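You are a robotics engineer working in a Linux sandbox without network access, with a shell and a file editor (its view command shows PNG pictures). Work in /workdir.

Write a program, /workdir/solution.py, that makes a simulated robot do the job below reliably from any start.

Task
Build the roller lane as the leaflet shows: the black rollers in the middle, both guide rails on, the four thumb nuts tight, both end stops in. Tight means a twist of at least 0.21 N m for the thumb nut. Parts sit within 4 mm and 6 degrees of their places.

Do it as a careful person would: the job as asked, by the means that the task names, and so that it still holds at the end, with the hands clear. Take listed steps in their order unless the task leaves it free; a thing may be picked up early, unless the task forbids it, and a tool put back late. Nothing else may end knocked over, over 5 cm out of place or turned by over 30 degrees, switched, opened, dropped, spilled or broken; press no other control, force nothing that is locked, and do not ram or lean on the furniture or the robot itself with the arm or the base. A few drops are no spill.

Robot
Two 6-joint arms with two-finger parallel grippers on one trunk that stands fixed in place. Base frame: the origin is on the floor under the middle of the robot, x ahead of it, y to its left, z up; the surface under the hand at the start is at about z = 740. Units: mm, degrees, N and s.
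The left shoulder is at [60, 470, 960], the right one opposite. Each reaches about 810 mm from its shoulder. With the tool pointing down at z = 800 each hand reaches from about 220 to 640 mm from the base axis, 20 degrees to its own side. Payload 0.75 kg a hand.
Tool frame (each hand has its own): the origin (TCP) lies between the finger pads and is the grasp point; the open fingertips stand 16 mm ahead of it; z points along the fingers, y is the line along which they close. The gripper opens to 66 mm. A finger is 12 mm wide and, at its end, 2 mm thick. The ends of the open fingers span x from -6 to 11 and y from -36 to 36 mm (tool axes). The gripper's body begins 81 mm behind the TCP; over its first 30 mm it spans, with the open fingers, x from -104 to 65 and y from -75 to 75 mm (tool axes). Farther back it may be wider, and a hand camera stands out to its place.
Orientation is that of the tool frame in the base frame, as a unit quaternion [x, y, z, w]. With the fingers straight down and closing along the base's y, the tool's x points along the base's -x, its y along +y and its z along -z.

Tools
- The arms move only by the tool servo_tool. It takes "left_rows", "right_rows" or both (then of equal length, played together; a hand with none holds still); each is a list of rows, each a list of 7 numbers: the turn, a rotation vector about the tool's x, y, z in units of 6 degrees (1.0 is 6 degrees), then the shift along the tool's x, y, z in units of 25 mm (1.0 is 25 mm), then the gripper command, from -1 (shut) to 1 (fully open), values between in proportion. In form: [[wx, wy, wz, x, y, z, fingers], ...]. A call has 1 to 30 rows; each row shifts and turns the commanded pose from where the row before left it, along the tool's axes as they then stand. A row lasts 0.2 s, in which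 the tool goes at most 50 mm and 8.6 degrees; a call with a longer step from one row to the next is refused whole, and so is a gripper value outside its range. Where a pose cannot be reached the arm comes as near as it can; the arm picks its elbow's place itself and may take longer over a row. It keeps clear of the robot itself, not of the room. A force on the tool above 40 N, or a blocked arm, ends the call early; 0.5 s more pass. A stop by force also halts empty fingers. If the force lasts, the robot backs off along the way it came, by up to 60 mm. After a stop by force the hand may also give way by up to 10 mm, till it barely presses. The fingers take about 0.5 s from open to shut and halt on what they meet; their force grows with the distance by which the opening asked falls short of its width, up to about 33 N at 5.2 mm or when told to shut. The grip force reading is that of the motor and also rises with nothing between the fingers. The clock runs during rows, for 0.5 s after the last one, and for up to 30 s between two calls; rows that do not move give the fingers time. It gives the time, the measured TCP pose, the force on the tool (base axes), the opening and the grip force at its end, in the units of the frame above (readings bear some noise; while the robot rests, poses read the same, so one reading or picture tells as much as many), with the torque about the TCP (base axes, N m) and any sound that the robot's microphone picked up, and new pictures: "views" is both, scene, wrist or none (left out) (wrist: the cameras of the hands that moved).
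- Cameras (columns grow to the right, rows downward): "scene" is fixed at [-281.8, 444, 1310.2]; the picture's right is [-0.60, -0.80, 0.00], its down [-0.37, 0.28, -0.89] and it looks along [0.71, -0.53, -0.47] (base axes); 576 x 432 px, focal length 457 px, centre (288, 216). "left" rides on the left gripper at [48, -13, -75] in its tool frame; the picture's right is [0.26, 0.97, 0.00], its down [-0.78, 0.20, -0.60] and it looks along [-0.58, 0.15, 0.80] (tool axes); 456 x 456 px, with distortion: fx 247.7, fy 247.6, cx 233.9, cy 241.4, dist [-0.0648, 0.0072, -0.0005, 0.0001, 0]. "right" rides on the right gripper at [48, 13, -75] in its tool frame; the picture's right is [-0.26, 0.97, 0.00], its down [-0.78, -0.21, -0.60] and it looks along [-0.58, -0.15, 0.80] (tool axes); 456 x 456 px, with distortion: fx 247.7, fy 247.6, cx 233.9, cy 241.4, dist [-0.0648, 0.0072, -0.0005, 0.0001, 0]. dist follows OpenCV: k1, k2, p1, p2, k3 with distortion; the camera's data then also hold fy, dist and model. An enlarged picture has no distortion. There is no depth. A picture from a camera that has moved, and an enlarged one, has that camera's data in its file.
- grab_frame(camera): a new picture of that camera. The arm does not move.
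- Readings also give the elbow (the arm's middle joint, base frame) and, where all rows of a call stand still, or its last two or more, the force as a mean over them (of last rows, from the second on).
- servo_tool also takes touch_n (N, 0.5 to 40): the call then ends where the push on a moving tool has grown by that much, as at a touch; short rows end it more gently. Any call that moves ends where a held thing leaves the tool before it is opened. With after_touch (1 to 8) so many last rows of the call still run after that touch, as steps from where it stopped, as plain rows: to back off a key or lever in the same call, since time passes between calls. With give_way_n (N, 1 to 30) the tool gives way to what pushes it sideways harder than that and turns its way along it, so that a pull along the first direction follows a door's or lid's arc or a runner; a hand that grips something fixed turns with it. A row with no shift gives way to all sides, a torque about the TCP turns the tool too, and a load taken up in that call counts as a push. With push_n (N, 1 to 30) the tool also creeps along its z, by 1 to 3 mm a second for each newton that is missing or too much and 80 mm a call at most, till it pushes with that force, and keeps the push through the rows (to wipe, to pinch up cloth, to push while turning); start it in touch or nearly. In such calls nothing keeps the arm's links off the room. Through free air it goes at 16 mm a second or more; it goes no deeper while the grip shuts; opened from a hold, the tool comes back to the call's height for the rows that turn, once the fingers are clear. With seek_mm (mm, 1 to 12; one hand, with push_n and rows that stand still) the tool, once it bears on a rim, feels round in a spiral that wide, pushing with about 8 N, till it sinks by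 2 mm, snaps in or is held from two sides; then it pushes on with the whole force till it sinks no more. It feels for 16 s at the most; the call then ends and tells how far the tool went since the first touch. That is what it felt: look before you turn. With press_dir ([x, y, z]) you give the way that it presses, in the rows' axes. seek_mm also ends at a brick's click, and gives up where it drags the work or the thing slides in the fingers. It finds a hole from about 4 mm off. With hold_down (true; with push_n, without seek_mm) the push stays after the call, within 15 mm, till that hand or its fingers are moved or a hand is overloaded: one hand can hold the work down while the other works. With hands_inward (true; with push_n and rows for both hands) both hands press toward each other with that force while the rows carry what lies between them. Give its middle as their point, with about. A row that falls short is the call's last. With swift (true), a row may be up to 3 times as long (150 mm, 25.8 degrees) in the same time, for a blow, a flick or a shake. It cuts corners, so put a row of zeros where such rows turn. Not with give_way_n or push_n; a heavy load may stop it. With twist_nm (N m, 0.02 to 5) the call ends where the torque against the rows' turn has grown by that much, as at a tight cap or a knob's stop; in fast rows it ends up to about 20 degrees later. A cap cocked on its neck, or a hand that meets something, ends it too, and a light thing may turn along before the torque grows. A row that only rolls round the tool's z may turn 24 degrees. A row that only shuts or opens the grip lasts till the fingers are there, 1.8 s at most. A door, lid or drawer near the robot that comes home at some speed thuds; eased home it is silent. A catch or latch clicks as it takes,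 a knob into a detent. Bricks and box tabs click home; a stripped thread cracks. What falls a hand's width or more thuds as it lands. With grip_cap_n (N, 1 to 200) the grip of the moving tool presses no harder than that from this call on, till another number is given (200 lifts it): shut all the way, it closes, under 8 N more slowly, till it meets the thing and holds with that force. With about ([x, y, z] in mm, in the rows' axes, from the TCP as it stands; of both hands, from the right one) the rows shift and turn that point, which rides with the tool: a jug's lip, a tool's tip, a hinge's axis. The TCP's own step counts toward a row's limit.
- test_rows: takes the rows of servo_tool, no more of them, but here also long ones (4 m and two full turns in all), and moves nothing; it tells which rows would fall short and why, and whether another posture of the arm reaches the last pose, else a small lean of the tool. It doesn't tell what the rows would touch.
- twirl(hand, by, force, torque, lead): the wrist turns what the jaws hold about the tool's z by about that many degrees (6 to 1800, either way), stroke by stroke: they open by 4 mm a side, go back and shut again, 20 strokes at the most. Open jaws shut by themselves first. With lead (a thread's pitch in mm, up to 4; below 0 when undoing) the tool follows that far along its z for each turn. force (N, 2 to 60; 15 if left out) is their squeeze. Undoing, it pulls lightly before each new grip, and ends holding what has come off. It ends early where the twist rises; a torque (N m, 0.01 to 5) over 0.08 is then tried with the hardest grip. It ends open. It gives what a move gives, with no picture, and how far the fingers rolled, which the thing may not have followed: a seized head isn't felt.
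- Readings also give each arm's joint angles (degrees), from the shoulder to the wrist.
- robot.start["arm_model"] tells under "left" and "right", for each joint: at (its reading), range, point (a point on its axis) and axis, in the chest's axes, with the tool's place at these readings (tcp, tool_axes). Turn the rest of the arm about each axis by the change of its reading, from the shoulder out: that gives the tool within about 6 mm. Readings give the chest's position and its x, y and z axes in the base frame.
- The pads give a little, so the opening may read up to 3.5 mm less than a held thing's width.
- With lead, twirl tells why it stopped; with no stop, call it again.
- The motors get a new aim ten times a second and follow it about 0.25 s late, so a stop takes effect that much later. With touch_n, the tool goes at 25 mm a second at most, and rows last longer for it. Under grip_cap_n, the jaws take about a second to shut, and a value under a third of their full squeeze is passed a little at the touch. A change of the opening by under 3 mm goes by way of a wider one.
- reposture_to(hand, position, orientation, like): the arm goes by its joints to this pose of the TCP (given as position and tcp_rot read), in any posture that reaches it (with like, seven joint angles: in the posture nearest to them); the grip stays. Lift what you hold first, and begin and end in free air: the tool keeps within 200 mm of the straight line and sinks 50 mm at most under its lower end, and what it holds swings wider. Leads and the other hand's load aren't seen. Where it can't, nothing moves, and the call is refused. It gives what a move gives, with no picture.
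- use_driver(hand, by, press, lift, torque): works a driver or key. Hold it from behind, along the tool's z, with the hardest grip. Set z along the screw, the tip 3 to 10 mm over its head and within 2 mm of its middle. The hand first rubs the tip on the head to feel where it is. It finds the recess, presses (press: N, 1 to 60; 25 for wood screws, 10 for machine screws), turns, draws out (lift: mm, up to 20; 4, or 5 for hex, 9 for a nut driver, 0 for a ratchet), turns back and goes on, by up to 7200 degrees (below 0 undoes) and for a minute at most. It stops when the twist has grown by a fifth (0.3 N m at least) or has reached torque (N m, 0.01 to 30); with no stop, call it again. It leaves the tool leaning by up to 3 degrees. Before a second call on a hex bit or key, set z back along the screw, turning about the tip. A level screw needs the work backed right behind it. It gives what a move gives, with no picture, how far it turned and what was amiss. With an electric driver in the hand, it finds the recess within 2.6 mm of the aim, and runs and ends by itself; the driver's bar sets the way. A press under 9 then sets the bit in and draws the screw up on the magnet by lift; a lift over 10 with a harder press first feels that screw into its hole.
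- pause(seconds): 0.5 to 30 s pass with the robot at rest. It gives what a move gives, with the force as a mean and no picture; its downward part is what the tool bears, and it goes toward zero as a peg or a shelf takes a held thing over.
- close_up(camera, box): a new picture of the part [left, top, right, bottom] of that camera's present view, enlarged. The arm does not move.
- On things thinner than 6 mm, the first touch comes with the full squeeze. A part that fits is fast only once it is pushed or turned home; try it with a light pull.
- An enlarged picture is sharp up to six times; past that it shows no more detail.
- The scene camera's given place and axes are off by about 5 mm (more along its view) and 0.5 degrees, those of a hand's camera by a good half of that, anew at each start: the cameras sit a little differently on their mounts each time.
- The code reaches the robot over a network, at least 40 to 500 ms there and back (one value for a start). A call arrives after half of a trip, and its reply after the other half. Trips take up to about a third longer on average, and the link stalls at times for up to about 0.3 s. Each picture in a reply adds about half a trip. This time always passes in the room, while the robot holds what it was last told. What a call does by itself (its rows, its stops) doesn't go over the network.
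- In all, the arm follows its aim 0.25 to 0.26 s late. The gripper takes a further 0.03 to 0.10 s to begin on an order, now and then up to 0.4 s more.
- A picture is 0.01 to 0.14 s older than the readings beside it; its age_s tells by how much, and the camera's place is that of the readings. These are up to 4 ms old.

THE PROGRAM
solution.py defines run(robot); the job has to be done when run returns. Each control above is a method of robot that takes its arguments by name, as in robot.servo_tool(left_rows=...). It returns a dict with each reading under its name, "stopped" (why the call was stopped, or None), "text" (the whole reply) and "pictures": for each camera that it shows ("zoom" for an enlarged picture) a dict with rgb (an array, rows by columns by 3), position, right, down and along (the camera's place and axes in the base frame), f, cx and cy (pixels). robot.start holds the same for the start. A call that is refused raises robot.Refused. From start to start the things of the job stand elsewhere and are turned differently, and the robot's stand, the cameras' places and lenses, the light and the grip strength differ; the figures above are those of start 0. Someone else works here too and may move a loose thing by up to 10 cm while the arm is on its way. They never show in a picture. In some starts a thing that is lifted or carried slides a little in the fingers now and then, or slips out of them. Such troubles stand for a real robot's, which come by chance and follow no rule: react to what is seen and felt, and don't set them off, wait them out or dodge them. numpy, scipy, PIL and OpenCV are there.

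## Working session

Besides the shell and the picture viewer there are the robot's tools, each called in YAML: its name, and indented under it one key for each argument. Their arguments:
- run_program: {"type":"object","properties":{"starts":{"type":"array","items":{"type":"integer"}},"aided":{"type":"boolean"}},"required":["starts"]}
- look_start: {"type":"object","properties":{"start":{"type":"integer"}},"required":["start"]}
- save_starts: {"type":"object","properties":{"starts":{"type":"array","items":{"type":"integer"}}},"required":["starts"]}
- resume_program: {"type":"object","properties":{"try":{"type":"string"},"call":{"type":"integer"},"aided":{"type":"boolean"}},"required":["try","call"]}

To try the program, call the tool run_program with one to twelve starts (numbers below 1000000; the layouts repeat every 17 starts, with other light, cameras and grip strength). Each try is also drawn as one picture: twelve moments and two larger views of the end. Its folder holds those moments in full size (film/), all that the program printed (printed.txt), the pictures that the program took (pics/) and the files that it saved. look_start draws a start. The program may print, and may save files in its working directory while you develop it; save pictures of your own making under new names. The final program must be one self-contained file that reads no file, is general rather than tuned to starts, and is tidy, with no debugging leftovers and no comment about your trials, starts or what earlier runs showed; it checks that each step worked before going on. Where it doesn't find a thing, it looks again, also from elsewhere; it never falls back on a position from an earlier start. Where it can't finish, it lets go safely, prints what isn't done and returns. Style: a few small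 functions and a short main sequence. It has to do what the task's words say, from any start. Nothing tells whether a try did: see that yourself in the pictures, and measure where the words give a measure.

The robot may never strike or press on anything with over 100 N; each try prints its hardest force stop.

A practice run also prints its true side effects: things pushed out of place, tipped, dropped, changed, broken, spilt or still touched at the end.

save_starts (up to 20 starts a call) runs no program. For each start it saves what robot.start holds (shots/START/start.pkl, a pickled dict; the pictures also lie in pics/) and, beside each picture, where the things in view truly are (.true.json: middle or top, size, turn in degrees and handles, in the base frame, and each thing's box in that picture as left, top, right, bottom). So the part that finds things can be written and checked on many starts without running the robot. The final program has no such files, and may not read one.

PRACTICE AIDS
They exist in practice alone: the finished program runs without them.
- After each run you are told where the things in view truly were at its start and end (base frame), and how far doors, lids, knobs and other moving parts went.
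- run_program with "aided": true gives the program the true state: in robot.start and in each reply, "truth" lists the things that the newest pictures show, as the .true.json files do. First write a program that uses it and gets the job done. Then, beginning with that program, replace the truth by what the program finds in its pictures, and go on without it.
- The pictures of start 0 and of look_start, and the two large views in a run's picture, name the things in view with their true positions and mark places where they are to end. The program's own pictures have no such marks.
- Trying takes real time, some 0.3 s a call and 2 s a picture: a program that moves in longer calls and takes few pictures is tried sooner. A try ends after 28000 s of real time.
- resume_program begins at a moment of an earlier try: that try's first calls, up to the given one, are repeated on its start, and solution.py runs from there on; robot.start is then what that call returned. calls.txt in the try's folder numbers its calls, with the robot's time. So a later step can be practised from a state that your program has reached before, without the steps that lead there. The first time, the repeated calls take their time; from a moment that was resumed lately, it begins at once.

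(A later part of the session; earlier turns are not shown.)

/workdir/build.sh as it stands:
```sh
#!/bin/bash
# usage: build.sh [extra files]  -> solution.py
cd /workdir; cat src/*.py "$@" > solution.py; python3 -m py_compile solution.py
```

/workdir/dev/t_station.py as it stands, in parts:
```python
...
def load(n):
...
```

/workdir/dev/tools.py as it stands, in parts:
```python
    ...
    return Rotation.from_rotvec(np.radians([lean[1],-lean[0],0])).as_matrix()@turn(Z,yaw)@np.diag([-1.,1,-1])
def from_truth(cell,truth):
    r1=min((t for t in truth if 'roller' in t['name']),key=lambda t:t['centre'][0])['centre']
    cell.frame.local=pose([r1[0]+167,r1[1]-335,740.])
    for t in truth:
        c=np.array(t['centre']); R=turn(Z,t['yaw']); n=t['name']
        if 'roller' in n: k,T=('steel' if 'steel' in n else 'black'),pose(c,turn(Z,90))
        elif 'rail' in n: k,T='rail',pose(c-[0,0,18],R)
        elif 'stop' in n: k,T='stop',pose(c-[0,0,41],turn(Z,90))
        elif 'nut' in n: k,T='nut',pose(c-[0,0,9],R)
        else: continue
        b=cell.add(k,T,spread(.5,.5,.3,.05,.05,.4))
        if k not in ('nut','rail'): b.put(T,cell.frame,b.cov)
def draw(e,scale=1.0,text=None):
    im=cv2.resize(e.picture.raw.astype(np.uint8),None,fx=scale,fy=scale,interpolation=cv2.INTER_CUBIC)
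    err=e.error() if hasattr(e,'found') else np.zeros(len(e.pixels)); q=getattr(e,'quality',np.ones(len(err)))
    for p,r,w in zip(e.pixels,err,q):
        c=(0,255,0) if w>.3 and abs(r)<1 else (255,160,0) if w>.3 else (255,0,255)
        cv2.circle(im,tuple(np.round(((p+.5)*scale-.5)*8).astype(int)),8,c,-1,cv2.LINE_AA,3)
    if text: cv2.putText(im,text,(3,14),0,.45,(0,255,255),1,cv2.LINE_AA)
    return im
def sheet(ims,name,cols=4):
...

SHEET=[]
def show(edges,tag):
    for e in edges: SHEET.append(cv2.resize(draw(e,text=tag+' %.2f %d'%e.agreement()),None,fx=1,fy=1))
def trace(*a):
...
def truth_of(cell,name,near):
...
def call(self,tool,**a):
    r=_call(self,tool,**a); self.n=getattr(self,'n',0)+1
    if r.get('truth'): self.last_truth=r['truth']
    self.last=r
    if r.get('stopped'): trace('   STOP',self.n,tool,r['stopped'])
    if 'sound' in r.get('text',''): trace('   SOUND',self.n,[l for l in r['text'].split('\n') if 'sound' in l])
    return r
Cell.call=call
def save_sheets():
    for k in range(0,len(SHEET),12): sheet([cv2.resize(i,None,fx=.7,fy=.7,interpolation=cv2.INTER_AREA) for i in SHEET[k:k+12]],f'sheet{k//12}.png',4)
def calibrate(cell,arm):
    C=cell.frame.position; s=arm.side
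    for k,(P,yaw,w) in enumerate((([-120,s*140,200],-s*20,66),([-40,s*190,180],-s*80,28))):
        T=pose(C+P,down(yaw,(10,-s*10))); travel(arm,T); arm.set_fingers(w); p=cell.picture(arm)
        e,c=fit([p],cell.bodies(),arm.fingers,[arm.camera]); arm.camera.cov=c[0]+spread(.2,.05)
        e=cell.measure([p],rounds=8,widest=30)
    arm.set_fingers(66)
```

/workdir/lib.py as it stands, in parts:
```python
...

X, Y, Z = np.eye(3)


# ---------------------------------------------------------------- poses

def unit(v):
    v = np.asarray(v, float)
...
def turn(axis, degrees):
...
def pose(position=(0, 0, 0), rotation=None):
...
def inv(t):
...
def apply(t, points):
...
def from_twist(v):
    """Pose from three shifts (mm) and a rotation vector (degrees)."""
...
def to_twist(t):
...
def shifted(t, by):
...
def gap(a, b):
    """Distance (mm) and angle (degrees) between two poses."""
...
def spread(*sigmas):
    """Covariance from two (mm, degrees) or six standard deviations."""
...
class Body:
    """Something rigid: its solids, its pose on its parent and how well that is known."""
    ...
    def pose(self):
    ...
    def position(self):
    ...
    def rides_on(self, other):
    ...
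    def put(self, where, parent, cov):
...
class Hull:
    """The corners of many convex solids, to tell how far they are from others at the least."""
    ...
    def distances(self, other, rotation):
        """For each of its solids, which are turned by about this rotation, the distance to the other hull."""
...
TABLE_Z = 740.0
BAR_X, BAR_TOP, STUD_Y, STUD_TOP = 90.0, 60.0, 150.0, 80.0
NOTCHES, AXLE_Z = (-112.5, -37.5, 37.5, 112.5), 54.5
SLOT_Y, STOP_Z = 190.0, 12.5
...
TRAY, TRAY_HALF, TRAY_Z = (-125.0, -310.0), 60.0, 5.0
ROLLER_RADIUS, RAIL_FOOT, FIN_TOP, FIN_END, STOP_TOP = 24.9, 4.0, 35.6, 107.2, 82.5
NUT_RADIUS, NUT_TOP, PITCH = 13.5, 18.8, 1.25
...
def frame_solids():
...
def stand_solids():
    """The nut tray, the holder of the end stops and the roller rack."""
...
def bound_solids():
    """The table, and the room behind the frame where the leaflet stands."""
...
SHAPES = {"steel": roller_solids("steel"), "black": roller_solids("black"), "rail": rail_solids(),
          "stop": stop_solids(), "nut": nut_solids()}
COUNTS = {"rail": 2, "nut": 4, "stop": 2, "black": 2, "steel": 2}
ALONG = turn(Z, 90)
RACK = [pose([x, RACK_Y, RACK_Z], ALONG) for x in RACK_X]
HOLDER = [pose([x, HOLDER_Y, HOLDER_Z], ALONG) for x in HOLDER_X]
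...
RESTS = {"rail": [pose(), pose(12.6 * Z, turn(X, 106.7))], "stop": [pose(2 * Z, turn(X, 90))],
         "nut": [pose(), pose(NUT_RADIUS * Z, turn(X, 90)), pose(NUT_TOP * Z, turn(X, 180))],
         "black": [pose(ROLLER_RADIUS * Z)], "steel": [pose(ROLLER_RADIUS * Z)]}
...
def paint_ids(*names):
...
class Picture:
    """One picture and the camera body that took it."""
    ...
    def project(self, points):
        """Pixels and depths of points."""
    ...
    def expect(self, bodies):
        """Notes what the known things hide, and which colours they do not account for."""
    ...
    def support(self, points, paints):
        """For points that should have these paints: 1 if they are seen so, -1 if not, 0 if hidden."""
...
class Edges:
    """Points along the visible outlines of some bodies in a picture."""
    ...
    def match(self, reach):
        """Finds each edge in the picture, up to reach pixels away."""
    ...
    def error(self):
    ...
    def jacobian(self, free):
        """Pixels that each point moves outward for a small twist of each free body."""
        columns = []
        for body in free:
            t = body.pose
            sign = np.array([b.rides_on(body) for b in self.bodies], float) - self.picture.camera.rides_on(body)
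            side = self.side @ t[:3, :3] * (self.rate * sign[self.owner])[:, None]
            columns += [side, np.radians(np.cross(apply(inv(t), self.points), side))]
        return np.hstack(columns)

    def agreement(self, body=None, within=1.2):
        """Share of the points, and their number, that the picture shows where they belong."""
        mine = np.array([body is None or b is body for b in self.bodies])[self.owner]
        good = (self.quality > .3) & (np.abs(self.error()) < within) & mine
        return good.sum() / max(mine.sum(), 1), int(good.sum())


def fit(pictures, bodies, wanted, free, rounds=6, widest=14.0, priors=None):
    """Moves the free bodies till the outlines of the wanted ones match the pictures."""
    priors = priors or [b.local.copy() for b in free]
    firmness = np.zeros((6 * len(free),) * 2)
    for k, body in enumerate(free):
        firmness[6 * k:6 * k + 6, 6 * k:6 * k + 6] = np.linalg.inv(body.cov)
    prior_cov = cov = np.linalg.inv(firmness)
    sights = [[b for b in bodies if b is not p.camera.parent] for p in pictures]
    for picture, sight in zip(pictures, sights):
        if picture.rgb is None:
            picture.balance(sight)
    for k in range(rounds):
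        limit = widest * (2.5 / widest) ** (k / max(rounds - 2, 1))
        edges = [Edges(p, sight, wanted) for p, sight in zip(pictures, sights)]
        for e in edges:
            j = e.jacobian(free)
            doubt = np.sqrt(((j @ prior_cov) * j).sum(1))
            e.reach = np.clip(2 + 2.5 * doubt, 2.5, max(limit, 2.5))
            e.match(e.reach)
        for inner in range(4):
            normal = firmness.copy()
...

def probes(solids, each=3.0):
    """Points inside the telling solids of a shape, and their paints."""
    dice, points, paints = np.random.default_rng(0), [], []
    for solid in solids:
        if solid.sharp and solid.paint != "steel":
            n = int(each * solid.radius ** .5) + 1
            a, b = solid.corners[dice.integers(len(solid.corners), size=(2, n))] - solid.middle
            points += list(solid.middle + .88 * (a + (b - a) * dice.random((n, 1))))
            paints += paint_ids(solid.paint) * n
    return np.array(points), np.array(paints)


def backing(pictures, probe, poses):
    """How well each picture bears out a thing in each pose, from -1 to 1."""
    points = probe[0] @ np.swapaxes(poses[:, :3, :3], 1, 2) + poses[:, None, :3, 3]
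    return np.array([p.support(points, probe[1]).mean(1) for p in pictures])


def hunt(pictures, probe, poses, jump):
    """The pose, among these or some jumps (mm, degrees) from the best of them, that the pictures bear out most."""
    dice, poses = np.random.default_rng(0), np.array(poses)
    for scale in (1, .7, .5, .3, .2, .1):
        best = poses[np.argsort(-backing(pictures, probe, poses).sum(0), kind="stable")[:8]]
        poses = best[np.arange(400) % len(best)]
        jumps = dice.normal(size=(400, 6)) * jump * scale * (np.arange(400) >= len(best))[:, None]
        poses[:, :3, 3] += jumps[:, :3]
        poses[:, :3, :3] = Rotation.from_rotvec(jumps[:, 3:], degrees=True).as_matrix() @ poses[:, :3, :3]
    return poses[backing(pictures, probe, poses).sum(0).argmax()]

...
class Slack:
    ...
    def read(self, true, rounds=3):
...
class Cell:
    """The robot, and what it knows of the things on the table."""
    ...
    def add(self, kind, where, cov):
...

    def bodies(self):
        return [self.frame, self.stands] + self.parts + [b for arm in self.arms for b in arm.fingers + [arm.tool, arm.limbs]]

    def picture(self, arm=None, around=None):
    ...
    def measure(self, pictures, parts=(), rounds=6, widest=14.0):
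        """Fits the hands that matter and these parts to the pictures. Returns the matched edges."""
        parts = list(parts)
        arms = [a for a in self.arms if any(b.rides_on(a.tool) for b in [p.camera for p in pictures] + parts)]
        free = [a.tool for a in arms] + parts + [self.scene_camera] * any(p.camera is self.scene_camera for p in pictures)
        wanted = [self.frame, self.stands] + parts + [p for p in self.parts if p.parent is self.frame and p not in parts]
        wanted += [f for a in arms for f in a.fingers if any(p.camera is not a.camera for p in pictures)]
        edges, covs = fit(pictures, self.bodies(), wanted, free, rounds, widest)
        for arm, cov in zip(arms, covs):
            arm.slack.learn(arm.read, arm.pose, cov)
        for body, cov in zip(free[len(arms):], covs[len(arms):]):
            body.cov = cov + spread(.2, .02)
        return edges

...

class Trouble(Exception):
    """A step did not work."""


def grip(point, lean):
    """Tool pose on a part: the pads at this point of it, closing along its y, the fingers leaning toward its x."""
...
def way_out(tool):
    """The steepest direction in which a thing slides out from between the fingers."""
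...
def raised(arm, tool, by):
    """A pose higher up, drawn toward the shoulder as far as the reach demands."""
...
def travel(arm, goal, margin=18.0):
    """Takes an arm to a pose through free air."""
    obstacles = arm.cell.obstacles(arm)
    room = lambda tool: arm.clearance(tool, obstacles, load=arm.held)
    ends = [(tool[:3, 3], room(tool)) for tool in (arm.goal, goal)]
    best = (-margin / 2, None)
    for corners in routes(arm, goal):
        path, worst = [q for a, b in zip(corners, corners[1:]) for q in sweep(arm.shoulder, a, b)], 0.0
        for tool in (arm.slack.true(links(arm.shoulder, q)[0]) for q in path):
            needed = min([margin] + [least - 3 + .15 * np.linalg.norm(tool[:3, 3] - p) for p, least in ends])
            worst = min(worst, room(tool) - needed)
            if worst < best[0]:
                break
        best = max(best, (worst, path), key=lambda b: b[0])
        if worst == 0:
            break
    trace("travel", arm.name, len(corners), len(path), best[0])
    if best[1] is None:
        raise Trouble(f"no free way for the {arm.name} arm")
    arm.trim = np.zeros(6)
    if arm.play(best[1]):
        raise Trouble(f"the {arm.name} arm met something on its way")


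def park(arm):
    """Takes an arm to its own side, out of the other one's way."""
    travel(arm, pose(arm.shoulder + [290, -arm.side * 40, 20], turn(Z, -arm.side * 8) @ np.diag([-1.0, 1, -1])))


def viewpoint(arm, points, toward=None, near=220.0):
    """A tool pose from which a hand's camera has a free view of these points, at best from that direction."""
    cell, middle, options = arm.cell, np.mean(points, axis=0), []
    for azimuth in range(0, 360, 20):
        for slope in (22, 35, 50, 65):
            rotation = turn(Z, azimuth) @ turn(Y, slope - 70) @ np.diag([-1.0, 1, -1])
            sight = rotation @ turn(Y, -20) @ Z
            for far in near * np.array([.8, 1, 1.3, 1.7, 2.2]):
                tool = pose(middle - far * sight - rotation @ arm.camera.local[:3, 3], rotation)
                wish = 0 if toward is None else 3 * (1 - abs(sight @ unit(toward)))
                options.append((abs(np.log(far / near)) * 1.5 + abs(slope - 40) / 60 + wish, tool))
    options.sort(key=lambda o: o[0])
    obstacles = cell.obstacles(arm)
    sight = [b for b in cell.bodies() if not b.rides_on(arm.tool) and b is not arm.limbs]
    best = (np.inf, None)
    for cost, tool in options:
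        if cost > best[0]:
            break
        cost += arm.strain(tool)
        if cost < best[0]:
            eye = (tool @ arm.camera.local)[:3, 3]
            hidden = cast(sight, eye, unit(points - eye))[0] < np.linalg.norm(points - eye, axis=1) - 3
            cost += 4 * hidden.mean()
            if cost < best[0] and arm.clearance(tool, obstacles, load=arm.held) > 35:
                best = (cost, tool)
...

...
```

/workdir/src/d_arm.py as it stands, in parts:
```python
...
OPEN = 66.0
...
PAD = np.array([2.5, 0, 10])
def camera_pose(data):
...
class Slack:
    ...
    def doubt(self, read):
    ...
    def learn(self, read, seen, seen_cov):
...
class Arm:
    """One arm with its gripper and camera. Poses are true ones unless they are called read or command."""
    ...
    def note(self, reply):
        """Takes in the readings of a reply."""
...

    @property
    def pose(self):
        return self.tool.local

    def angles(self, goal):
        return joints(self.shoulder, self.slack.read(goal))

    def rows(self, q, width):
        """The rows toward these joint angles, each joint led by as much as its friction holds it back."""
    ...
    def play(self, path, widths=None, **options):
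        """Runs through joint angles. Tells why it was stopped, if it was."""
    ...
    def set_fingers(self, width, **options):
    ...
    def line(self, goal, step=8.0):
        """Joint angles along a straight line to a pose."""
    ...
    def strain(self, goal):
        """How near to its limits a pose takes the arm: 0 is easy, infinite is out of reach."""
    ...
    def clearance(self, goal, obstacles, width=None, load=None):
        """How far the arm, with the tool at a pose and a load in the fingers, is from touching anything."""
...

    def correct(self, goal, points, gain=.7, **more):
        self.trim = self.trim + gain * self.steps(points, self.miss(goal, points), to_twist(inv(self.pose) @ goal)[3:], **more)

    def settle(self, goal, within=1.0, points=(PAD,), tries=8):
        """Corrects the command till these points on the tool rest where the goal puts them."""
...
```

```bash
cd /workdir && cat > src/e_find.py <<'E'


# ---------------------------------------------------------------- finding things

PROBES = {kind: probes(solids) for kind, solids in SHAPES.items()}
TINTS = {"rail": "blue", "nut": "red", "stop": "yellow", "black": "black", "steel": "cap"}


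def station_probe():
    """Points on the frame, on the stops in their holder and on the table beside the frame."""
    sets = [probes(frame_solids(), 1.5)] + [(apply(t, PROBES["stop"][0]), PROBES["stop"][1]) for t in HOLDER]
    bare = [(x, y, 0) for x in (-90, -45, 0, 45, 90) for y in (-222, -100, -50, 0, 50, 100, 222) if abs(x) < 90 or abs(y) > 200]
    sets += [(bare, np.zeros(len(bare), int))] * 2
    return tuple(np.concatenate(column) for column in zip(*sets))


def find_frame(cell, pictures, around, reach, step):
    """Where some pictures show the frame, within reach of a pose."""
    for picture in pictures:
        picture.expect([b for arm in cell.arms for b in arm.bodies])
    steps = np.arange(-reach, reach + 1, step)
    return hunt(pictures, station_probe(), [shifted(around, [x, y, 0]) for x in steps for y in steps], [4, 4, 0, 0, 0, 0])


def align(cell, picture, carrier):
    """Sets a camera, or the hand that carries it, right by the frame in its picture. Tells whether that worked."""
    believed, frame, results = carrier.local, cell.frame.pose, []
    apparent = find_frame(cell, [picture], frame, 66, 6)
    for jog in [(0, 0, 0)] + [(x, y, yaw) for yaw in (-4, 4) for x, y in ((0, 0), (0, 20), (0, -20), (15, 0), (-15, 0))]:
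        carrier.local = frame @ inv(apparent @ from_twist([*jog[:2], 0, 0, 0, jog[2]])) @ believed
        wanted = [cell.frame, cell.stands] + cell.fixed()
        edges, _ = fit([picture], cell.bodies(), wanted, [carrier], 8, 24, [believed])
        share, count = edges[0].agreement()
        if share > .7 and count > 80:
            return True
    carrier.local = believed
    return False
E
python3 - <<'E'
p='/workdir/src/e_cell.py'; s=open(p).read()
s=s.replace('''    def bodies(self):
        return [self.frame, self.stands] + self.parts + [b for arm in self.arms for b in arm.fingers + [arm.tool, arm.limbs]]
''','''    def fixed(self):
        return [p for p in self.parts if p.parent is self.frame]

    def bodies(self):
        return [self.frame, self.stands] + self.parts + self.left.bodies + self.right.bodies
''')
s=s.replace("wanted = [self.frame, self.stands] + parts + [p for p in self.parts if p.parent is self.frame and p not in parts]","wanted = [self.frame, self.stands] + parts + self.fixed()")
open(p,'w').write(s)
E
./build.sh dev/tools.py && cp solution.py lib.py && cat > dev/t_align.py <<'E'
from t_station import *
ims=[]
for n in map(int,sys.argv[1:]):
    r,T,C=load(n); cell=Cell(r); t=time.time()
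    pics=[Picture(r.start['pictures'][k],c) for k,c in (('scene',cell.scene_camera),('left',cell.left.camera),('right',cell.right.camera))]
    cell.frame.local=find_frame(cell,pics,cell.frame.pose,240,12); out=f"{n} {cell.frame.position-C}"
    for k,w in [('stop',h) for h in HOLDER]+list(zip(('steel','steel','black','black'),RACK)):
        b=cell.add(k,w,spread(.5,.3)); b.parent=cell.frame
    for p,c in zip(pics,(cell.scene_camera,cell.left.tool,cell.right.tool)):
        t=time.time(); c0=c.local
        if c is cell.scene_camera: c.cov=spread(20,20,20,1,1,1)
        else:
            arm=cell.left if c is cell.left.tool else cell.right
            fit([p],cell.bodies(),arm.fingers,[arm.camera])
        ok=align(cell,p,c); e=Edges(p,[b for b in cell.bodies() if b is not p.camera.parent],[cell.frame,cell.stands]+cell.fixed()); e.match(2.5)
        out+=f" | {ok} %.2f %d"%e.agreement()+f" {gap(c0,c.local)[0]:.0f}mm {gap(c0,c.local)[1]:.1f}deg {time.time()-t:.0f}s"
        if not ok: ims.append(draw(e,text=str(n)))
    print(out,flush=True)
if ims: sheet(ims[:6],'/tmp/m.png',3)
E
cd dev && python3 t_align.py $(seq 0 16)
```

```text
0 [-1.09  1.36  0.  ] | True 0.77 250 8mm 0.7deg 1s | True 0.92 299 3mm 3.6deg 1s | True 0.88 294 6mm 2.1deg 1s
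1 [ 3.26 -0.01  0.  ] | True 0.83 327 14mm 0.3deg 1s | True 0.93 220 4mm 0.8deg 1s | True 0.87 236 6mm 3.5deg 1s
2 [ 4.42 -2.15  0.  ] | True 0.72 258 4mm 0.4deg 1s | True 0.84 241 13mm 5.3deg 1s | True 0.86 268 8mm 3.9deg 1s
3 [-9.46 10.34  0.  ] | True 0.79 341 13mm 0.5deg 1s | True 0.92 238 12mm 3.5deg 1s | True 0.85 215 16mm 1.9deg 1s
4 [4.7  2.99 0.  ] | True 0.72 314 8mm 0.3deg 1s | True 0.91 251 11mm 2.8deg 1s | True 0.88 248 10mm 3.9deg 1s
5 [-5.22  2.23  0.  ] | True 0.93 204 5mm 0.2deg 1s | True 0.93 323 9mm 2.8deg 1s | False 0.06 28 0mm 0.0deg 3s
6 [ 0.06 -3.69  0.  ] | True 0.80 312 9mm 0.6deg 1s | True 0.93 352 4mm 2.6deg 1s | True 0.87 316 5mm 4.3deg 1s
7 [ 3.26 -6.88  0.  ] | True 0.81 223 9mm 0.7deg 1s | True 0.85 262 18mm 1.5deg 1s | True 0.90 301 15mm 3.0deg 1s
8 [-16.27   5.93   0.  ] | True 0.82 303 7mm 0.5deg 1s | True 0.92 291 13mm 7.1deg 1s | True 0.85 249 19mm 3.7deg 1s
9 [ 0.37 13.12  0.  ] | True 0.77 334 7mm 0.5deg 1s | True 0.93 307 10mm 1.4deg 1s | True 0.90 274 14mm 4.5deg 1s
10 [3.3 7.8 0. ] | True 0.79 140 13mm 0.7deg 1s | True 0.92 252 12mm 3.3deg 1s | True 0.87 240 12mm 1.9deg 1s
11 [ 6.12 -4.58  0.  ] | True 0.76 289 9mm 0.4deg 1s | True 0.94 264 10mm 2.8deg 1s | True 0.80 263 7mm 3.3deg 1s
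12 [ -1.79 -20.48   0.  ] | True 0.84 321 21mm 0.6deg 1s | True 0.82 232 23mm 3.4deg 1s | True 0.82 347 18mm 4.7deg 1s
13 [-10.56  14.07   0.  ] | True 0.81 348 12mm 0.6deg 1s | True 0.86 236 11mm 1.9deg 1s | True 0.86 223 21mm 3.3deg 1s
14 [-6.54 -9.67  0.  ] | True 0.81 263 19mm 0.5deg 1s | True 0.75 277 23mm 6.6deg 1s | True 0.74 295 14mm 0.5deg 1s
15 [1.46 9.02 0.  ] | True 0.81 215 11mm 0.6deg 1s | True 0.74 228 33mm 6.8deg 1s | True 0.84 333 17mm 2.9deg 1s
16 [  3.82 -15.88   0.  ] | True 0.93 138 27mm 0.4deg 1s | True 0.91 321 18mm 3.4deg 1s | True 0.82 315 10mm 5.2deg 1s
```

View /tmp/m.png

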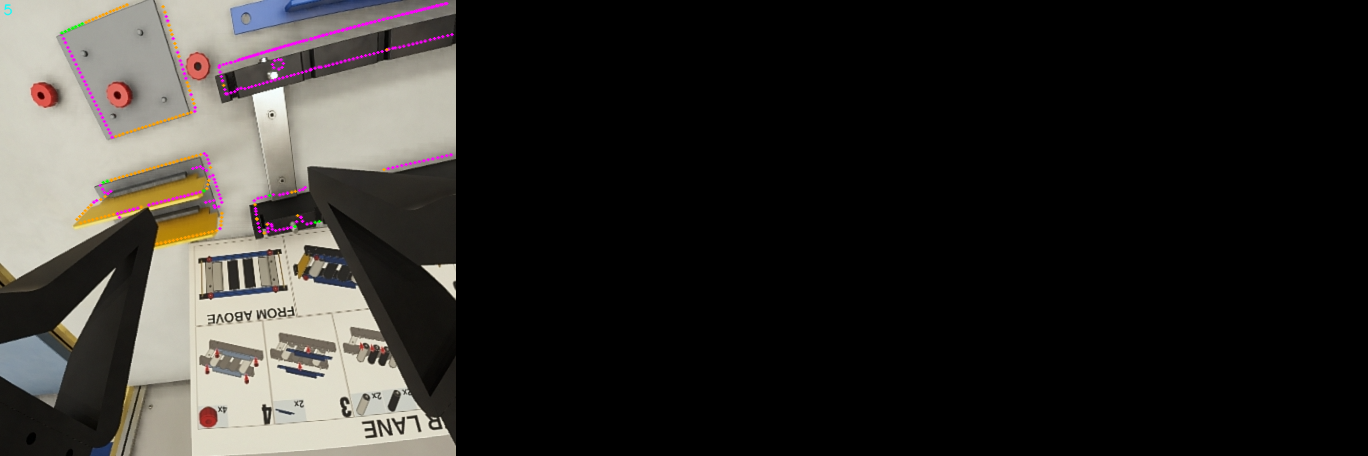

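```bash
cd /workdir/dev && cat > /tmp/t5.py <<'E'
import sys; sys.path.insert(0,'/workdir/dev')
from t_station import *
r,T,C=load(5); cell=Cell(r); cell.frame.local=pose(C)
p=Picture(r.start['pictures']['right'],cell.right.camera); arm=cell.right; m=arm.camera.local
e,_=fit([p],cell.bodies(),arm.fingers,[arm.camera]); print(e[0].agreement(), to_twist(inv(m)@arm.camera.local))
a=find_frame(cell,[p],cell.frame.pose,66,6); print(a[:3,3]-C, np.median(p.raw/p.rgb.clip(1e-3),axis=(0,1)))
b=arm.tool.local
for jog in [(0, 0, 0)] + [(x, y, yaw) for yaw in (-4, 4) for x, y in ((0, 0), (0, 20), (0, -20), (15, 0), (-15, 0))]:
    arm.tool.local=cell.frame.pose @ inv(a @ from_twist([*jog[:2], 0, 0, 0, jog[2]])) @ b
    e,_=fit([p],cell.bodies(),[cell.frame,cell.stands],[arm.tool],8,24,[b]); print(jog,e[0].agreement(),to_twist(inv(b)@arm.tool.local))
sheet([draw(e[0])],'/tmp/m2.png',1)
E
python3 /tmp/t5.py
```

```text
(np.float64(0.9252336448598131), 99) [ 2.33  0.56 -0.23  0.09  0.08  0.32]
[ 4.66 -6.85  0.  ] [201. 198. 183.]
(0, 0, 0) (np.float64(0.7337110481586402), 259) [ 2.57  3.15  3.66 -0.36 -0.61 -1.24]
(0, 0, -4) (np.float64(0.7285714285714285), 255) [ 2.61  3.6   3.95 -0.26 -0.61 -1.25]
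(0, 20, -4) (np.float64(0.7195467422096318), 254) [ 4.13  1.76  1.55 -0.74 -0.95 -1.27]
(0, -20, -4) (np.float64(0.7150997150997151), 251) [ 2.41  3.55  3.87 -0.28 -0.57 -1.25]
(15, 0, -4) (np.float64(0.72), 252) [ 2.6   3.55  3.76 -0.29 -0.61 -1.26]
(-15, 0, -4) (np.float64(0.7285714285714285), 255) [ 2.66  3.6   3.97 -0.27 -0.62 -1.25]
(0, 0, 4) (np.float64(0.7183908045977011), 250) [ 2.62  3.67  3.86 -0.26 -0.62 -1.26]
(0, 20, 4) (np.float64(0.7301136363636364), 257) [ 2.42  3.15  3.88 -0.35 -0.57 -1.24]
(0, -20, 4) (np.float64(0.7114285714285714), 249) [ 2.62  3.51  3.75 -0.29 -0.62 -1.25]
(15, 0, 4) (np.float64(0.7272727272727273), 256) [ 2.63  3.23  3.77 -0.34 -0.62 -1.25]
(-15, 0, 4) (np.float64(0.7736389684813754), 270) [ 3.84  1.62  2.27 -0.7  -0.88 -1.25]
```

```bash
cd /workdir && cat > build.sh <<'E'
#!/bin/bash
# usage: build.sh [extra files] -> solution.py with debug lines;  build.sh final -> tidy solution.py
cd /workdir
if [ "$1" = final ]; then cat src/*.py | grep -v '#dbg' > solution.py; else cat src/*.py "$@" > solution.py; fi
python3 -m py_compile solution.py
E
python3 - <<'E'
p='/workdir/src/c_vision.py'; s=open(p).read()
a=s.index('def probes(')
s=s[:a]+'''def probes(solids, each=3.0):
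    """Points just inside the telling solids of a shape, and their paints."""
    dice, points, paints = np.random.default_rng(0), [], []
    for solid in solids:
        if solid.sharp and solid.paint != "steel":
            n = int(each * solid.radius ** .5) + 1
            a, b = solid.corners[dice.integers(len(solid.corners), size=(2, n))] - solid.middle
            inset = (1 - 4 / np.ptp(solid.corners, axis=0)).clip(.3)
            points += list(solid.middle + inset * (a + (b - a) * dice.uniform(-.1, 1.1, (n, 1)).clip(0, 1)))
            paints += paint_ids(solid.paint) * n
    return np.array(points), np.array(paints)


def backing(pictures, probe, poses):
    """How well the pictures bear out a thing in each pose; each adds from -1 to 1."""
    points = probe[0] @ np.swapaxes(poses[:, :3, :3], 1, 2) + poses[:, None, :3, 3]
    return sum(p.support(points, probe[1]).mean(1) for p in pictures)


def hunt(pictures, probe, poses, jump):
    """The pose, among these or some jumps (mm, degrees) from the best of them, that the pictures bear out most."""
    dice, poses = np.random.default_rng(0), np.array(poses)
    for scale in (1, 1, .7, .5, .3, .2, .1):
        best = poses[np.argsort(-backing(pictures, probe, poses), kind="stable")[:8]]
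        jumps = dice.normal(size=(400, 6)) * jump * scale
        poses = np.concatenate([best, best[np.arange(400) % len(best)] @ [from_twist(v) for v in jumps]])
    return poses[backing(pictures, probe, poses).argmax()]
'''
a=s.index('    def agreement('); b=s.index('def fit(')
s=s[:a]+'''
def agreement(edges, body=None):
    """The share of a body's edge points that the pictures show where they belong, and how many there are in all."""
    good = np.concatenate([((e.quality > .3) & (np.abs(e.error()) < 1.2))[
        np.array([body is None or b is body for b in e.bodies])[e.owner]] for e in edges])
    return good.sum() / max(len(good), 1), len(good)


'''+s[b:]
s=s.replace("        return np.hstack(columns)\n\n\ndef agreement","        return np.hstack(columns)\n\n\ndef agreement")
s=s.replace('''    for k in range(rounds):
        limit = widest * (2.5 / widest) ** (k / max(rounds - 2, 1))''','''    for k in range(rounds):
        limit = widest * (2.5 / widest) ** (k / max(rounds - 2, 1))''')
open(p,'w').write(s)

p='/workdir/src/d_arm.py'; s=open(p).read()
a=s.index('    def correct('); b=s.index('    def settle(')
s=s[:a]+'''    def correct(self, goal, points, gain=.7, play=0.0, **more):
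        """Trims the command by a share of what these points miss their places by, beyond some play."""
        miss = self.miss(goal, points)
        miss *= (1 - play / np.linalg.norm(miss, axis=1, keepdims=True).clip(1e-6)).clip(0)
        self.trim = self.trim + gain * self.steps(points, miss, to_twist(inv(self.pose) @ goal)[3:], **more)

'''+s[b:]
s=s.replace('''    @property
    def pose(self):
        return self.tool.local
''','''    @property
    def pose(self):
        return self.tool.local

    @property
    def other(self):
        return self.cell.right if self.side > 0 else self.cell.left
''')
open(p,'w').write(s)

p='/workdir/src/a_geom.py'; s=open(p).read()
s=s.replace('''X, Y, Z = np.eye(3)
''','''X, Y, Z = np.eye(3)


class Trouble(Exception):
    """A step did not work."""
''')
open(p,'w').write(s)
p='/workdir/src/f_move.py'; s=open(p).read()
s=s.replace('''class Trouble(Exception):
    """A step did not work."""


''','')
s=s.replace('''    trace("travel", arm.name, len(corners), len(path), best[0])
''','')
s=s.replace('''        raise Trouble(f"the {arm.name} arm met something on its way")
''','''        raise Trouble(f"the {arm.name} arm was stopped on its way")
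    trace("travel", arm.name, len(best[1]), best[0], arm.q - arm.target)  #dbg
''')
s=s.replace('''    travel(arm, pose(arm.shoulder + [290, -arm.side * 40, 20], turn(Z, -arm.side * 8) @ np.diag([-1.0, 1, -1])))
''','''    goal = pose(arm.shoulder + [290, -arm.side * 40, 20], turn(Z, -arm.side * 8) @ np.diag([-1.0, 1, -1]))
    if max(gap(arm.goal, goal)) > 15:
        travel(arm, goal)
''')
s=s.replace("def viewpoint(arm, points, toward=None, near=220.0):","def viewpoint(arm, points, near=220.0, slope=40.0):")
s=s.replace('''has a free view of these points, at best from that direction."""''','''has a free view of these points, at best from so near and so steeply."""''')
s=s.replace('''        for slope in (22, 35, 50, 65):
            rotation = turn(Z, azimuth) @ turn(Y, slope - 70) @''','''        for steep in (22, 35, 50, 65, 80):
            rotation = turn(Z, azimuth) @ turn(Y, steep - 70) @''')
s=s.replace('''                wish = 0 if toward is None else 3 * (1 - abs(sight @ unit(toward)))
                options.append((abs(np.log(far / near)) * 1.5 + abs(slope - 40) / 60 + wish, tool))''','''                options.append((abs(np.log(far / near)) * 1.5 + abs(steep - slope) / 60, tool))''')
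s=s.replace("def viewpoint(arm, points, near=220.0, slope=40.0):\n    \"\"\"A tool pose from which a hand's camera has","def look_at(arm, points, near=220.0, slope=40.0):\n    \"\"\"Takes a hand to where its camera has")
s=s.replace('''    if best[1] is None:
        raise Trouble(f"the {arm.name} camera finds no place to look from")
    return best[1]
''','''    if best[1] is None:
        raise Trouble(f"the {arm.name} camera finds no place to look from")
    travel(arm, best[1])
''')
open(p,'w').write(s)
E
git -C /workdir init -q 2>/dev/null; mv src/e_find.py src/g_find.py; git mv -k src/g_hand.py src/h_hand.py 2>/dev/null || mv src/g_hand.py src/h_hand.py; ls src; [ -f src/g_hand.py ] && mv src/g_hand.py src/h_hand.py; mv src/h_nut.py src/j_nut.py; rm -rf .git
cat > src/e_cell.py <<'E'


# ---------------------------------------------------------------- the work place

class Cell:
    """The robot, and what it knows of the things on the table."""

    def __init__(self, robot):
        self.robot = robot
        self.frame = Body(frame_solids(), pose([520, 0, TABLE_Z]))
        self.stands = Body(stand_solids(), parent=self.frame)
        self.bounds = Body(bound_solids(), parent=self.frame)
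        self.parts, self.built, self.tight = [], {}, set()
        self.arms = self.left, self.right = Arm(self, "left"), Arm(self, "right")
        self.scene_camera = Body(local=camera_pose(robot.start["pictures"]["scene"]), cov=spread(20, 1))

    def call(self, tool, **arguments):
        try:
            reply = getattr(self.robot, tool)(**arguments)
        except self.robot.Refused as refusal:
            raise Trouble(f"{tool} was refused: {refusal}")
        if "left_position" in reply:
            for arm in self.arms:
                arm.note(reply)
        return reply

    def add(self, kind, where, parent=None):
        self.parts.append(Body(SHAPES[kind], kind=kind))
        self.parts[-1].put(where, parent, spread(3, 3, 2, 2, 2, 2))
        return self.parts[-1]

    def forget(self, part):
        self.parts.remove(part)
        self.built = {seat: p for seat, p in self.built.items() if p is not part}

    def on(self, parent):
        """The parts that ride on the frame or on a tool or, for None, lie loose."""
        return [p for p in self.parts if p.parent is parent]

    def missing(self):
        return [kind for kind, count in COUNTS.items() if sum(p.kind == kind for p in self.parts) < count]

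    def bodies(self):
        return [self.frame, self.stands] + self.parts + self.left.bodies + self.right.bodies

    def obstacles(self, arm, skip=(), with_other=True):
        """What an arm must keep clear of."""
        things = [self.frame, self.stands, self.bounds] + self.parts + arm.other.bodies * with_other
        return Hull([(b.solids, b.pose) for b in things if b not in skip and not b.rides_on(arm.tool)])

    def picture(self, arm=None, around=None):
        """A picture from a hand's camera or the scene camera, enlarged around some points if they are given."""
        name, camera = (arm.name, arm.camera) if arm else ("scene", self.scene_camera)
        if around is not None:
            whole = Picture(self.robot.start["pictures"][name], camera)
            pixels = whole.project(around)[0]
            zoom = np.clip((whole.size / (np.ptp(pixels, axis=0) + 24)).min(), 1, 6)
            half = whole.size / zoom / 2
            middle = np.clip((pixels.min(0) + pixels.max(0)) / 2, half, whole.size - half)
            if zoom > 1.15:
                corners = np.r_[middle - half, middle + half].round().astype(int).tolist()
                return Picture(self.call("close_up", camera=name, box=corners)["pictures"]["zoom"], camera)
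        return Picture(self.call("grab_frame", camera=name)["pictures"][name], camera)

    def measure(self, pictures, parts=(), learn=True):
        """Fits these parts, and the hands and cameras that matter, to the pictures. Returns the matched edges."""
        arms = [a for a in self.arms if any(b.rides_on(a.tool) for b in [*(p.camera for p in pictures), *parts])]
        carriers = [a.tool for a in arms] + [self.scene_camera] * any(p.camera is self.scene_camera for p in pictures)
        believed = [b.local for b in carriers]
        wanted = [self.frame, self.stands, *parts, *self.on(self.frame), *(f for a in arms for f in a.fingers if a.held)]
        edges, covs = fit(pictures, self.bodies(), wanted, [*carriers, *parts])
        if learn and agreement(edges)[0] > .5:
            for arm, cov in zip(arms, covs):
                arm.slack.learn(arm.read, arm.pose, cov)
                arm.tool.cov = arm.slack.doubt(arm.read)
        else:
            for body, local in zip(carriers, believed):
                body.local = local
        return edges
E
cat > src/g_find.py <<'E'


# ---------------------------------------------------------------- finding things

PROBES = {kind: probes(solids) for kind, solids in SHAPES.items()}
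# Places on the table (lane axes) for the left and the right camera to look at, round by round.
LOOKS = [((-110, 190), (-130, -300)), ((-130, 40), (-110, -190)), ((0, 60), (-140, -430)),
         ((-230, 120), (-20, -80)), ((-200, 330), (-250, -230)), ((20, 260), (0, -430))]


def station_probe():
    """Points on the frame, on the stops in their holder and on the table beside the frame."""
    sets = [probes(frame_solids(), 1.5)] + [(apply(t, PROBES["stop"][0]), PROBES["stop"][1]) for t in HOLDER]
    bare = [(x, y, 0) for x in (-45, 0, 45) for y in (-100, -50, 0, 50, 100)]
    bare += [(x, y, 0) for x in (-90, -45, 0, 45, 90) for y in (-222, 222)]
    sets += [(bare, np.zeros(len(bare), int))] * 2
    return tuple(np.concatenate(column) for column in zip(*sets))


def find_frame(cell, pictures, reach, step):
    """Where some pictures show the frame, within reach of where it is believed to be."""
    for picture in pictures:
        picture.expect(cell.left.bodies + cell.right.bodies)
    steps = np.arange(-reach, reach + 1, step)
    poses = [shifted(cell.frame.pose, [x, y, 0]) for x in steps for y in steps]
    return hunt(pictures, station_probe(), poses, [4, 4, 0, 0, 0, 0])


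def align(cell, picture, carrier):
    """Sets a camera, or the hand that carries it, right by the frame in its picture. Tells whether that worked."""
    believed, apparent = carrier.local, find_frame(cell, [picture], 66, 6)
    best = (.55, believed)
    for yaw in (0, -5, 5):
        for x, y in ((0, 0), (0, 20), (0, -20), (15, 0), (-15, 0)):
            if best[0] < .72:
                carrier.local = cell.frame.pose @ inv(apparent @ pose([x, y, 0], turn(Z, yaw))) @ believed
                wanted = [cell.frame, cell.stands, *cell.on(cell.frame)]
                share, count = agreement(fit([picture], cell.bodies(), wanted, [carrier], 8, 24, [believed])[0])
                best = max(best, (share * (count > 100), carrier.local), key=lambda b: b[0])
    carrier.local = best[1]
    trace("align", best[0], gap(believed, best[1]))  #dbg
    return best[1] is not believed


def align_hand(arm, picture):
    """Finds by the fingers how a hand's camera sits, and by the frame where the hand truly is."""
    cell = arm.cell
    fit([picture], cell.bodies(), arm.fingers, [arm.camera])
    return align(cell, picture, arm.tool) and bool(cell.measure([picture]))


def find_station(cell):
    """Finds the frame with its stands, and sets the cameras and both hands right by it."""
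    cameras = {"scene": cell.scene_camera, "left": cell.left.camera, "right": cell.right.camera}
    pictures = [Picture(cell.robot.start["pictures"][name], camera) for name, camera in cameras.items()]
    cell.frame.local = find_frame(cell, pictures, 240, 12)
    for kind, places in (("stop", HOLDER), ("steel", RACK)):
        for place in places:
            cell.add(kind, cell.frame.pose @ place, cell.frame)
    aligned = [align_hand(arm, picture) for arm, picture in zip(cell.arms, pictures[1:])]
    for arm in cell.arms:
        park(arm)
    if align(cell, cell.picture(), cell.scene_camera):
        cell.scene_camera.cov = spread(1, .1)
    for arm, done in zip(cell.arms, aligned):
        for near, slope in ((330, 65), (400, 50), (280, 80), (350, 35)):
            look_at(arm, apply(cell.frame.pose, [[0, arm.side * 110, BAR_TOP]]), near, slope)
            arm.set_fingers(28)
            done = align_hand(arm, cell.picture(arm))
            arm.width = OPEN
            park(arm)
            if done:
                break
        else:
            raise Trouble(f"the {arm.name} camera does not find the frame")


def sort_rollers(cell):
    """Tells the black rollers in the rack from the steel ones."""
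    rollers = [p for p in cell.parts if p.kind == "steel"]
    look_at(cell.left, np.array([p.position for p in rollers]) + ROLLER_RADIUS * Z, 300, 65)
    picture = cell.picture(cell.left)
    picture.expect(cell.left.bodies + cell.right.bodies)
    dark = backing([picture], probes(SHAPES["black"][:1], 12), np.array([p.pose for p in rollers]))
    trace("dark", dark)  #dbg
    for k in np.argsort(-dark)[:COUNTS["black"]]:
        rollers[k].kind, rollers[k].solids = "black", SHAPES["black"]
    show(cell.measure([picture]), "rack")  #dbg


def shown(edges, part, least=.55):
    share, count = agreement(edges, part)
    return share > least and share * count >= 8


def confirm(cell, pictures, parts):
    """Corrects the places of these parts and forgets those that the pictures deny. Returns the matched edges."""
    for part in parts:
        part.cov = spread(2.5, 2.5, 1, 1, 1, 1.5)
    edges = cell.measure(pictures, parts)
    for part in parts:
        share, count = agreement(edges, part)
        if count >= 12 and share < .4:
            trace("denied", part.kind, part.position, share, count)  #dbg
            cell.forget(part)
    return edges


def stray_spots(cell, pictures, paint):
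    """Places on the table where the pictures show a paint that nothing known accounts for."""
    spots = []
    for picture in pictures:
        rows, columns = np.nonzero(picture.vote[paint] > .6)
        if len(rows):
            eye, rays = picture.camera.position, picture.rays(np.c_[columns, rows])
            far = (TABLE_Z + 14 - eye[2]) / np.minimum(rays[:, 2], -1e-3)
            spots += list((eye + rays * far[:, None])[far < picture.distance[rows, columns] + 5])
    spots = np.unique(np.round(apply(inv(cell.frame.pose), np.reshape(spots, (-1, 3)))[:, :2] / 6), axis=0) * 6
    spots = spots[(np.abs(spots - [-130, 0]) < [290, 640]).all(1)]
    return spots[::len(spots) // 250 + 1]


def discover(cell, pictures, kind):
    """Looks for a missing part, in each way that it can lie. Tells whether it is found."""
    for picture in pictures:
        picture.expect(cell.bodies() + [cell.bounds])
    points, paints = PROBES[kind]
    spots, found = stray_spots(cell, pictures, paints[0]), []
    floors = TRAY_Z * (np.abs(spots - TRAY) < TRAY_HALF).all(1)
    for rank, rest in enumerate(RESTS[kind] if len(spots) else []):
        turns = np.array([pose(rotation=turn(Z, a)) for a in range(0, 360, 60 if kind == "nut" else 8)])
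        poses = np.concatenate([cell.frame.pose @ pose(at) @ turns for at in np.c_[spots, floors]])
        part = cell.add(kind, hunt(pictures, (apply(rest, points), paints), poses, [4, 4, 0, 0, 0, 4]) @ rest)
        edges = cell.measure(pictures, [part], learn=False)
        trace("   candidate", kind, rank, part.position, agreement(edges, part))  #dbg
        if shown(edges, part):
            found.append((agreement(edges, part)[0] - .1 * (rank > 0), rank, part))
        cell.forget(part)
    cell.parts += [max(found)[2]] if found else []
    return bool(found)


def survey(cell):
    """Looks over the table, from more and more places, till every part is known."""
    arms = [arm for arm in cell.arms if not arm.held]
    for spots in LOOKS:
        for arm in arms:
            look_at(arm, apply(cell.frame.pose, [[*spots[arm.side < 0], 20]]), 320, 65)
        pictures = [cell.picture(arm) for arm in arms]
        confirm(cell, pictures, cell.on(None))
        for kind in cell.missing():
            while kind in cell.missing() and discover(cell, pictures, kind):
                pass
        show(confirm(cell, pictures, cell.on(None)), "survey")  #dbg
        report(cell)  #dbg
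        if not cell.missing():
            return
    raise Trouble(f"no more of these can be found: {', '.join(cell.missing())}")


def close_looks(arm, part, helped=True):
    """Pictures of a part from the hand at it, and enlarged ones from the other hand and the scene camera."""
    points = apply(part.pose, KINDS[part.kind].points)
    around = np.vstack([points + [x, y, z] for x in (-24, 24) for y in (-24, 24) for z in (-28, 38)])
    return [arm.cell.picture(arm), arm.cell.picture(None, around)] + [arm.cell.picture(arm.other, around) for _ in range(helped)]


def locate(cell, pictures, part, doubt):
    """Fits a part to the pictures, hunting for it farther off if need be. Tells whether they show it."""
    believed, part.cov = part.pose, spread(*doubt)
    edges = cell.measure(pictures, [part])
    show(edges, part.kind)  #dbg
    trace("locate", part.kind, to_twist(inv(believed) @ part.pose), [agreement([e], part) for e in edges])  #dbg
    if shown(edges, part, .7):
        return True
    results = [(agreement(edges, part)[0] * shown(edges, part), part.pose)]
    for picture in pictures:
        picture.expect([b for b in cell.bodies() if b is not part])
    for scale in (1.5, 4):
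        part.put(hunt(pictures, PROBES[part.kind], [believed], scale * np.array(doubt)), part.parent, part.cov)
        edges = cell.measure(pictures, [part], learn=False)
        trace("  hunted", to_twist(inv(believed) @ part.pose), [agreement([e], part) for e in edges])  #dbg
        results.append((agreement(edges, part)[0] * shown(edges, part), part.pose))
    share, where = max(results, key=lambda r: r[0])
    part.put(where if share else believed, part.parent, part.cov)
    return share > 0
E
cat > src/h_hand.py <<'E'


# ---------------------------------------------------------------- grips and seats

def spun(axis, angles, cost=0.0, about=(0, 0, 0)):
    """Turns of a part about an axis through a point, each with what it costs."""
    return [(cost * abs(a), pose(about) @ pose(rotation=turn(axis, a)) @ pose(np.negative(about))) for a in angles]


def combined(first, second):
    return [(a + b, s @ t) for a, s in first for b, t in second]


def grips_along(places, height, leans, far, steep):
    grips = [((x / far) ** 2 + (lean / steep) ** 2, grip([x, 0, height], lean)) for x in places for lean in leans]
    return sorted(grips, key=lambda g: g[0])


class Kind:
    """How one kind of part is handled: its grips, the turns that leave it the same, and the points that must fit."""

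    def __init__(self, thickness, opening, grips, turns, points, rocking=((0.0, pose()),)):
        self.thickness, self.opening, self.grips, self.turns = thickness, opening, grips, turns
        self.points, self.picks = np.array(points, float), combined(turns, rocking)


FLIPS = spun(Z, (0, 180))
ROLLER = Kind(2 * ROLLER_RADIUS, OPEN, grips_along((0, -15, -30), 0, (-15, 0, 12, 24, 36, 45), 25, 40),
              combined(FLIPS, spun(X, range(-48, 49, 8), 1 / 60)), [(-BAR_X, 0, 0), (BAR_X, 0, 0)])
KINDS = {"steel": ROLLER, "black": ROLLER,
         "rail": Kind(5, 22, grips_along((0, -30, 30, -55, -75, -92), 21, (-25, -12, 0, 15, 30, 40, 48), 70, 60), FLIPS,
                      [(-STUD_Y, 0, 0), (STUD_Y, 0, 0)], spun(X, (0, 7, -7, 14, -14), .12, (0, 0, 21))),
         "stop": Kind(4, 22, grips_along((0, -30, 30, -60), 66, (-15, 0, 15, 30, 45), 70, 60), FLIPS,
                      [(-80, 0, 25), (80, 0, 25)], spun(X, (0, 3, -3, 6, -6), .3, (0, 0, 66))),
         "nut": Kind(2 * NUT_RADIUS, 42, grips_along((0,), 12.5, (0, 15, 25, 35, 42, 48, 54), 1, 60),
                     spun(Z, range(0, 360, 15)), [(0, 0, 0)])}


class Seat:
    """A place for a part, in lane axes. The part comes to it from hover, meets its rim and is in at depth, all above it."""

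    def __init__(self, name, kind, local, rim=0.0, hover=22.0, depth=1.0, turns=None, grips=None):
        self.name, self.kind, self.local, self.rim, self.hover, self.depth = name, kind, local, rim, hover, depth
        self.turns, self.grips = turns or KINDS[kind].turns, grips or KINDS[kind].grips


def rail_turns():
    """A rail also goes over its studs while it is rolled onto one edge of its foot."""
    angles = (0, 5, -5, 9, -9, 12, -12, 15, -15, 18, -18, 21, -21)
    rolled = spun(X, angles, .25, (0, 0, RAIL_FOOT / 2))
    return combined(FLIPS, [(cost, shifted(t, 12 * abs(t[2, 1]) * Z)) for cost, t in rolled])


ROLLER_SEATS = [Seat(f"{kind} roller {k + 1}", kind, pose([0, NOTCHES[k], AXLE_Z]), 10, 42)
                for k, kind in enumerate(("steel", "black", "black", "steel"))]
RAIL_SEATS = [Seat(f"{row} guide rail", "rail", pose([x, 0, BAR_TOP], ALONG), 21, 40, turns=rail_turns())
              for row, x in (("far", BAR_X), ("near", -BAR_X))]
NUT_SEATS = [Seat(f"{row} {side} thumb nut", "nut", pose([x, y, BAR_TOP + RAIL_FOOT]), 16.5, 32, 9.5)
             for side, y in (("right", -STUD_Y), ("left", STUD_Y)) for row, x in (("far", BAR_X), ("near", -BAR_X))]
STOP_SEATS = [Seat(f"{side} end stop", "stop", pose([0, y, STOP_Z]), 48, 62) for side, y in (("left", SLOT_Y), ("right", -SLOT_Y))]
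SEATS = ROLLER_SEATS + RAIL_SEATS + NUT_SEATS + STOP_SEATS


def spare_seats(cell, part):
    """Free places in which a part can be left for a while."""
    kind, frame = part.kind, cell.frame.pose
    if kind in ("nut", "rail"):
        places = [pose([x, y, 0], ALONG) for x in (-160, -210) for y in range(-400, 201, 50)]
        others = Hull([(b.solids, b.pose) for b in [cell.frame, cell.stands] + cell.parts if b is not part])
        return [Seat("table", kind, place) for place in places
                if Hull([(SHAPES[kind], frame @ place)]).distances(others, frame[:3, :3]).min() > 32]
    if kind == "stop":
        seats = [Seat("holder", kind, place, 16, 32) for place in HOLDER]
    else:
        seats = [Seat("notch", kind, seat.local, seat.rim, seat.hover) for seat in ROLLER_SEATS]
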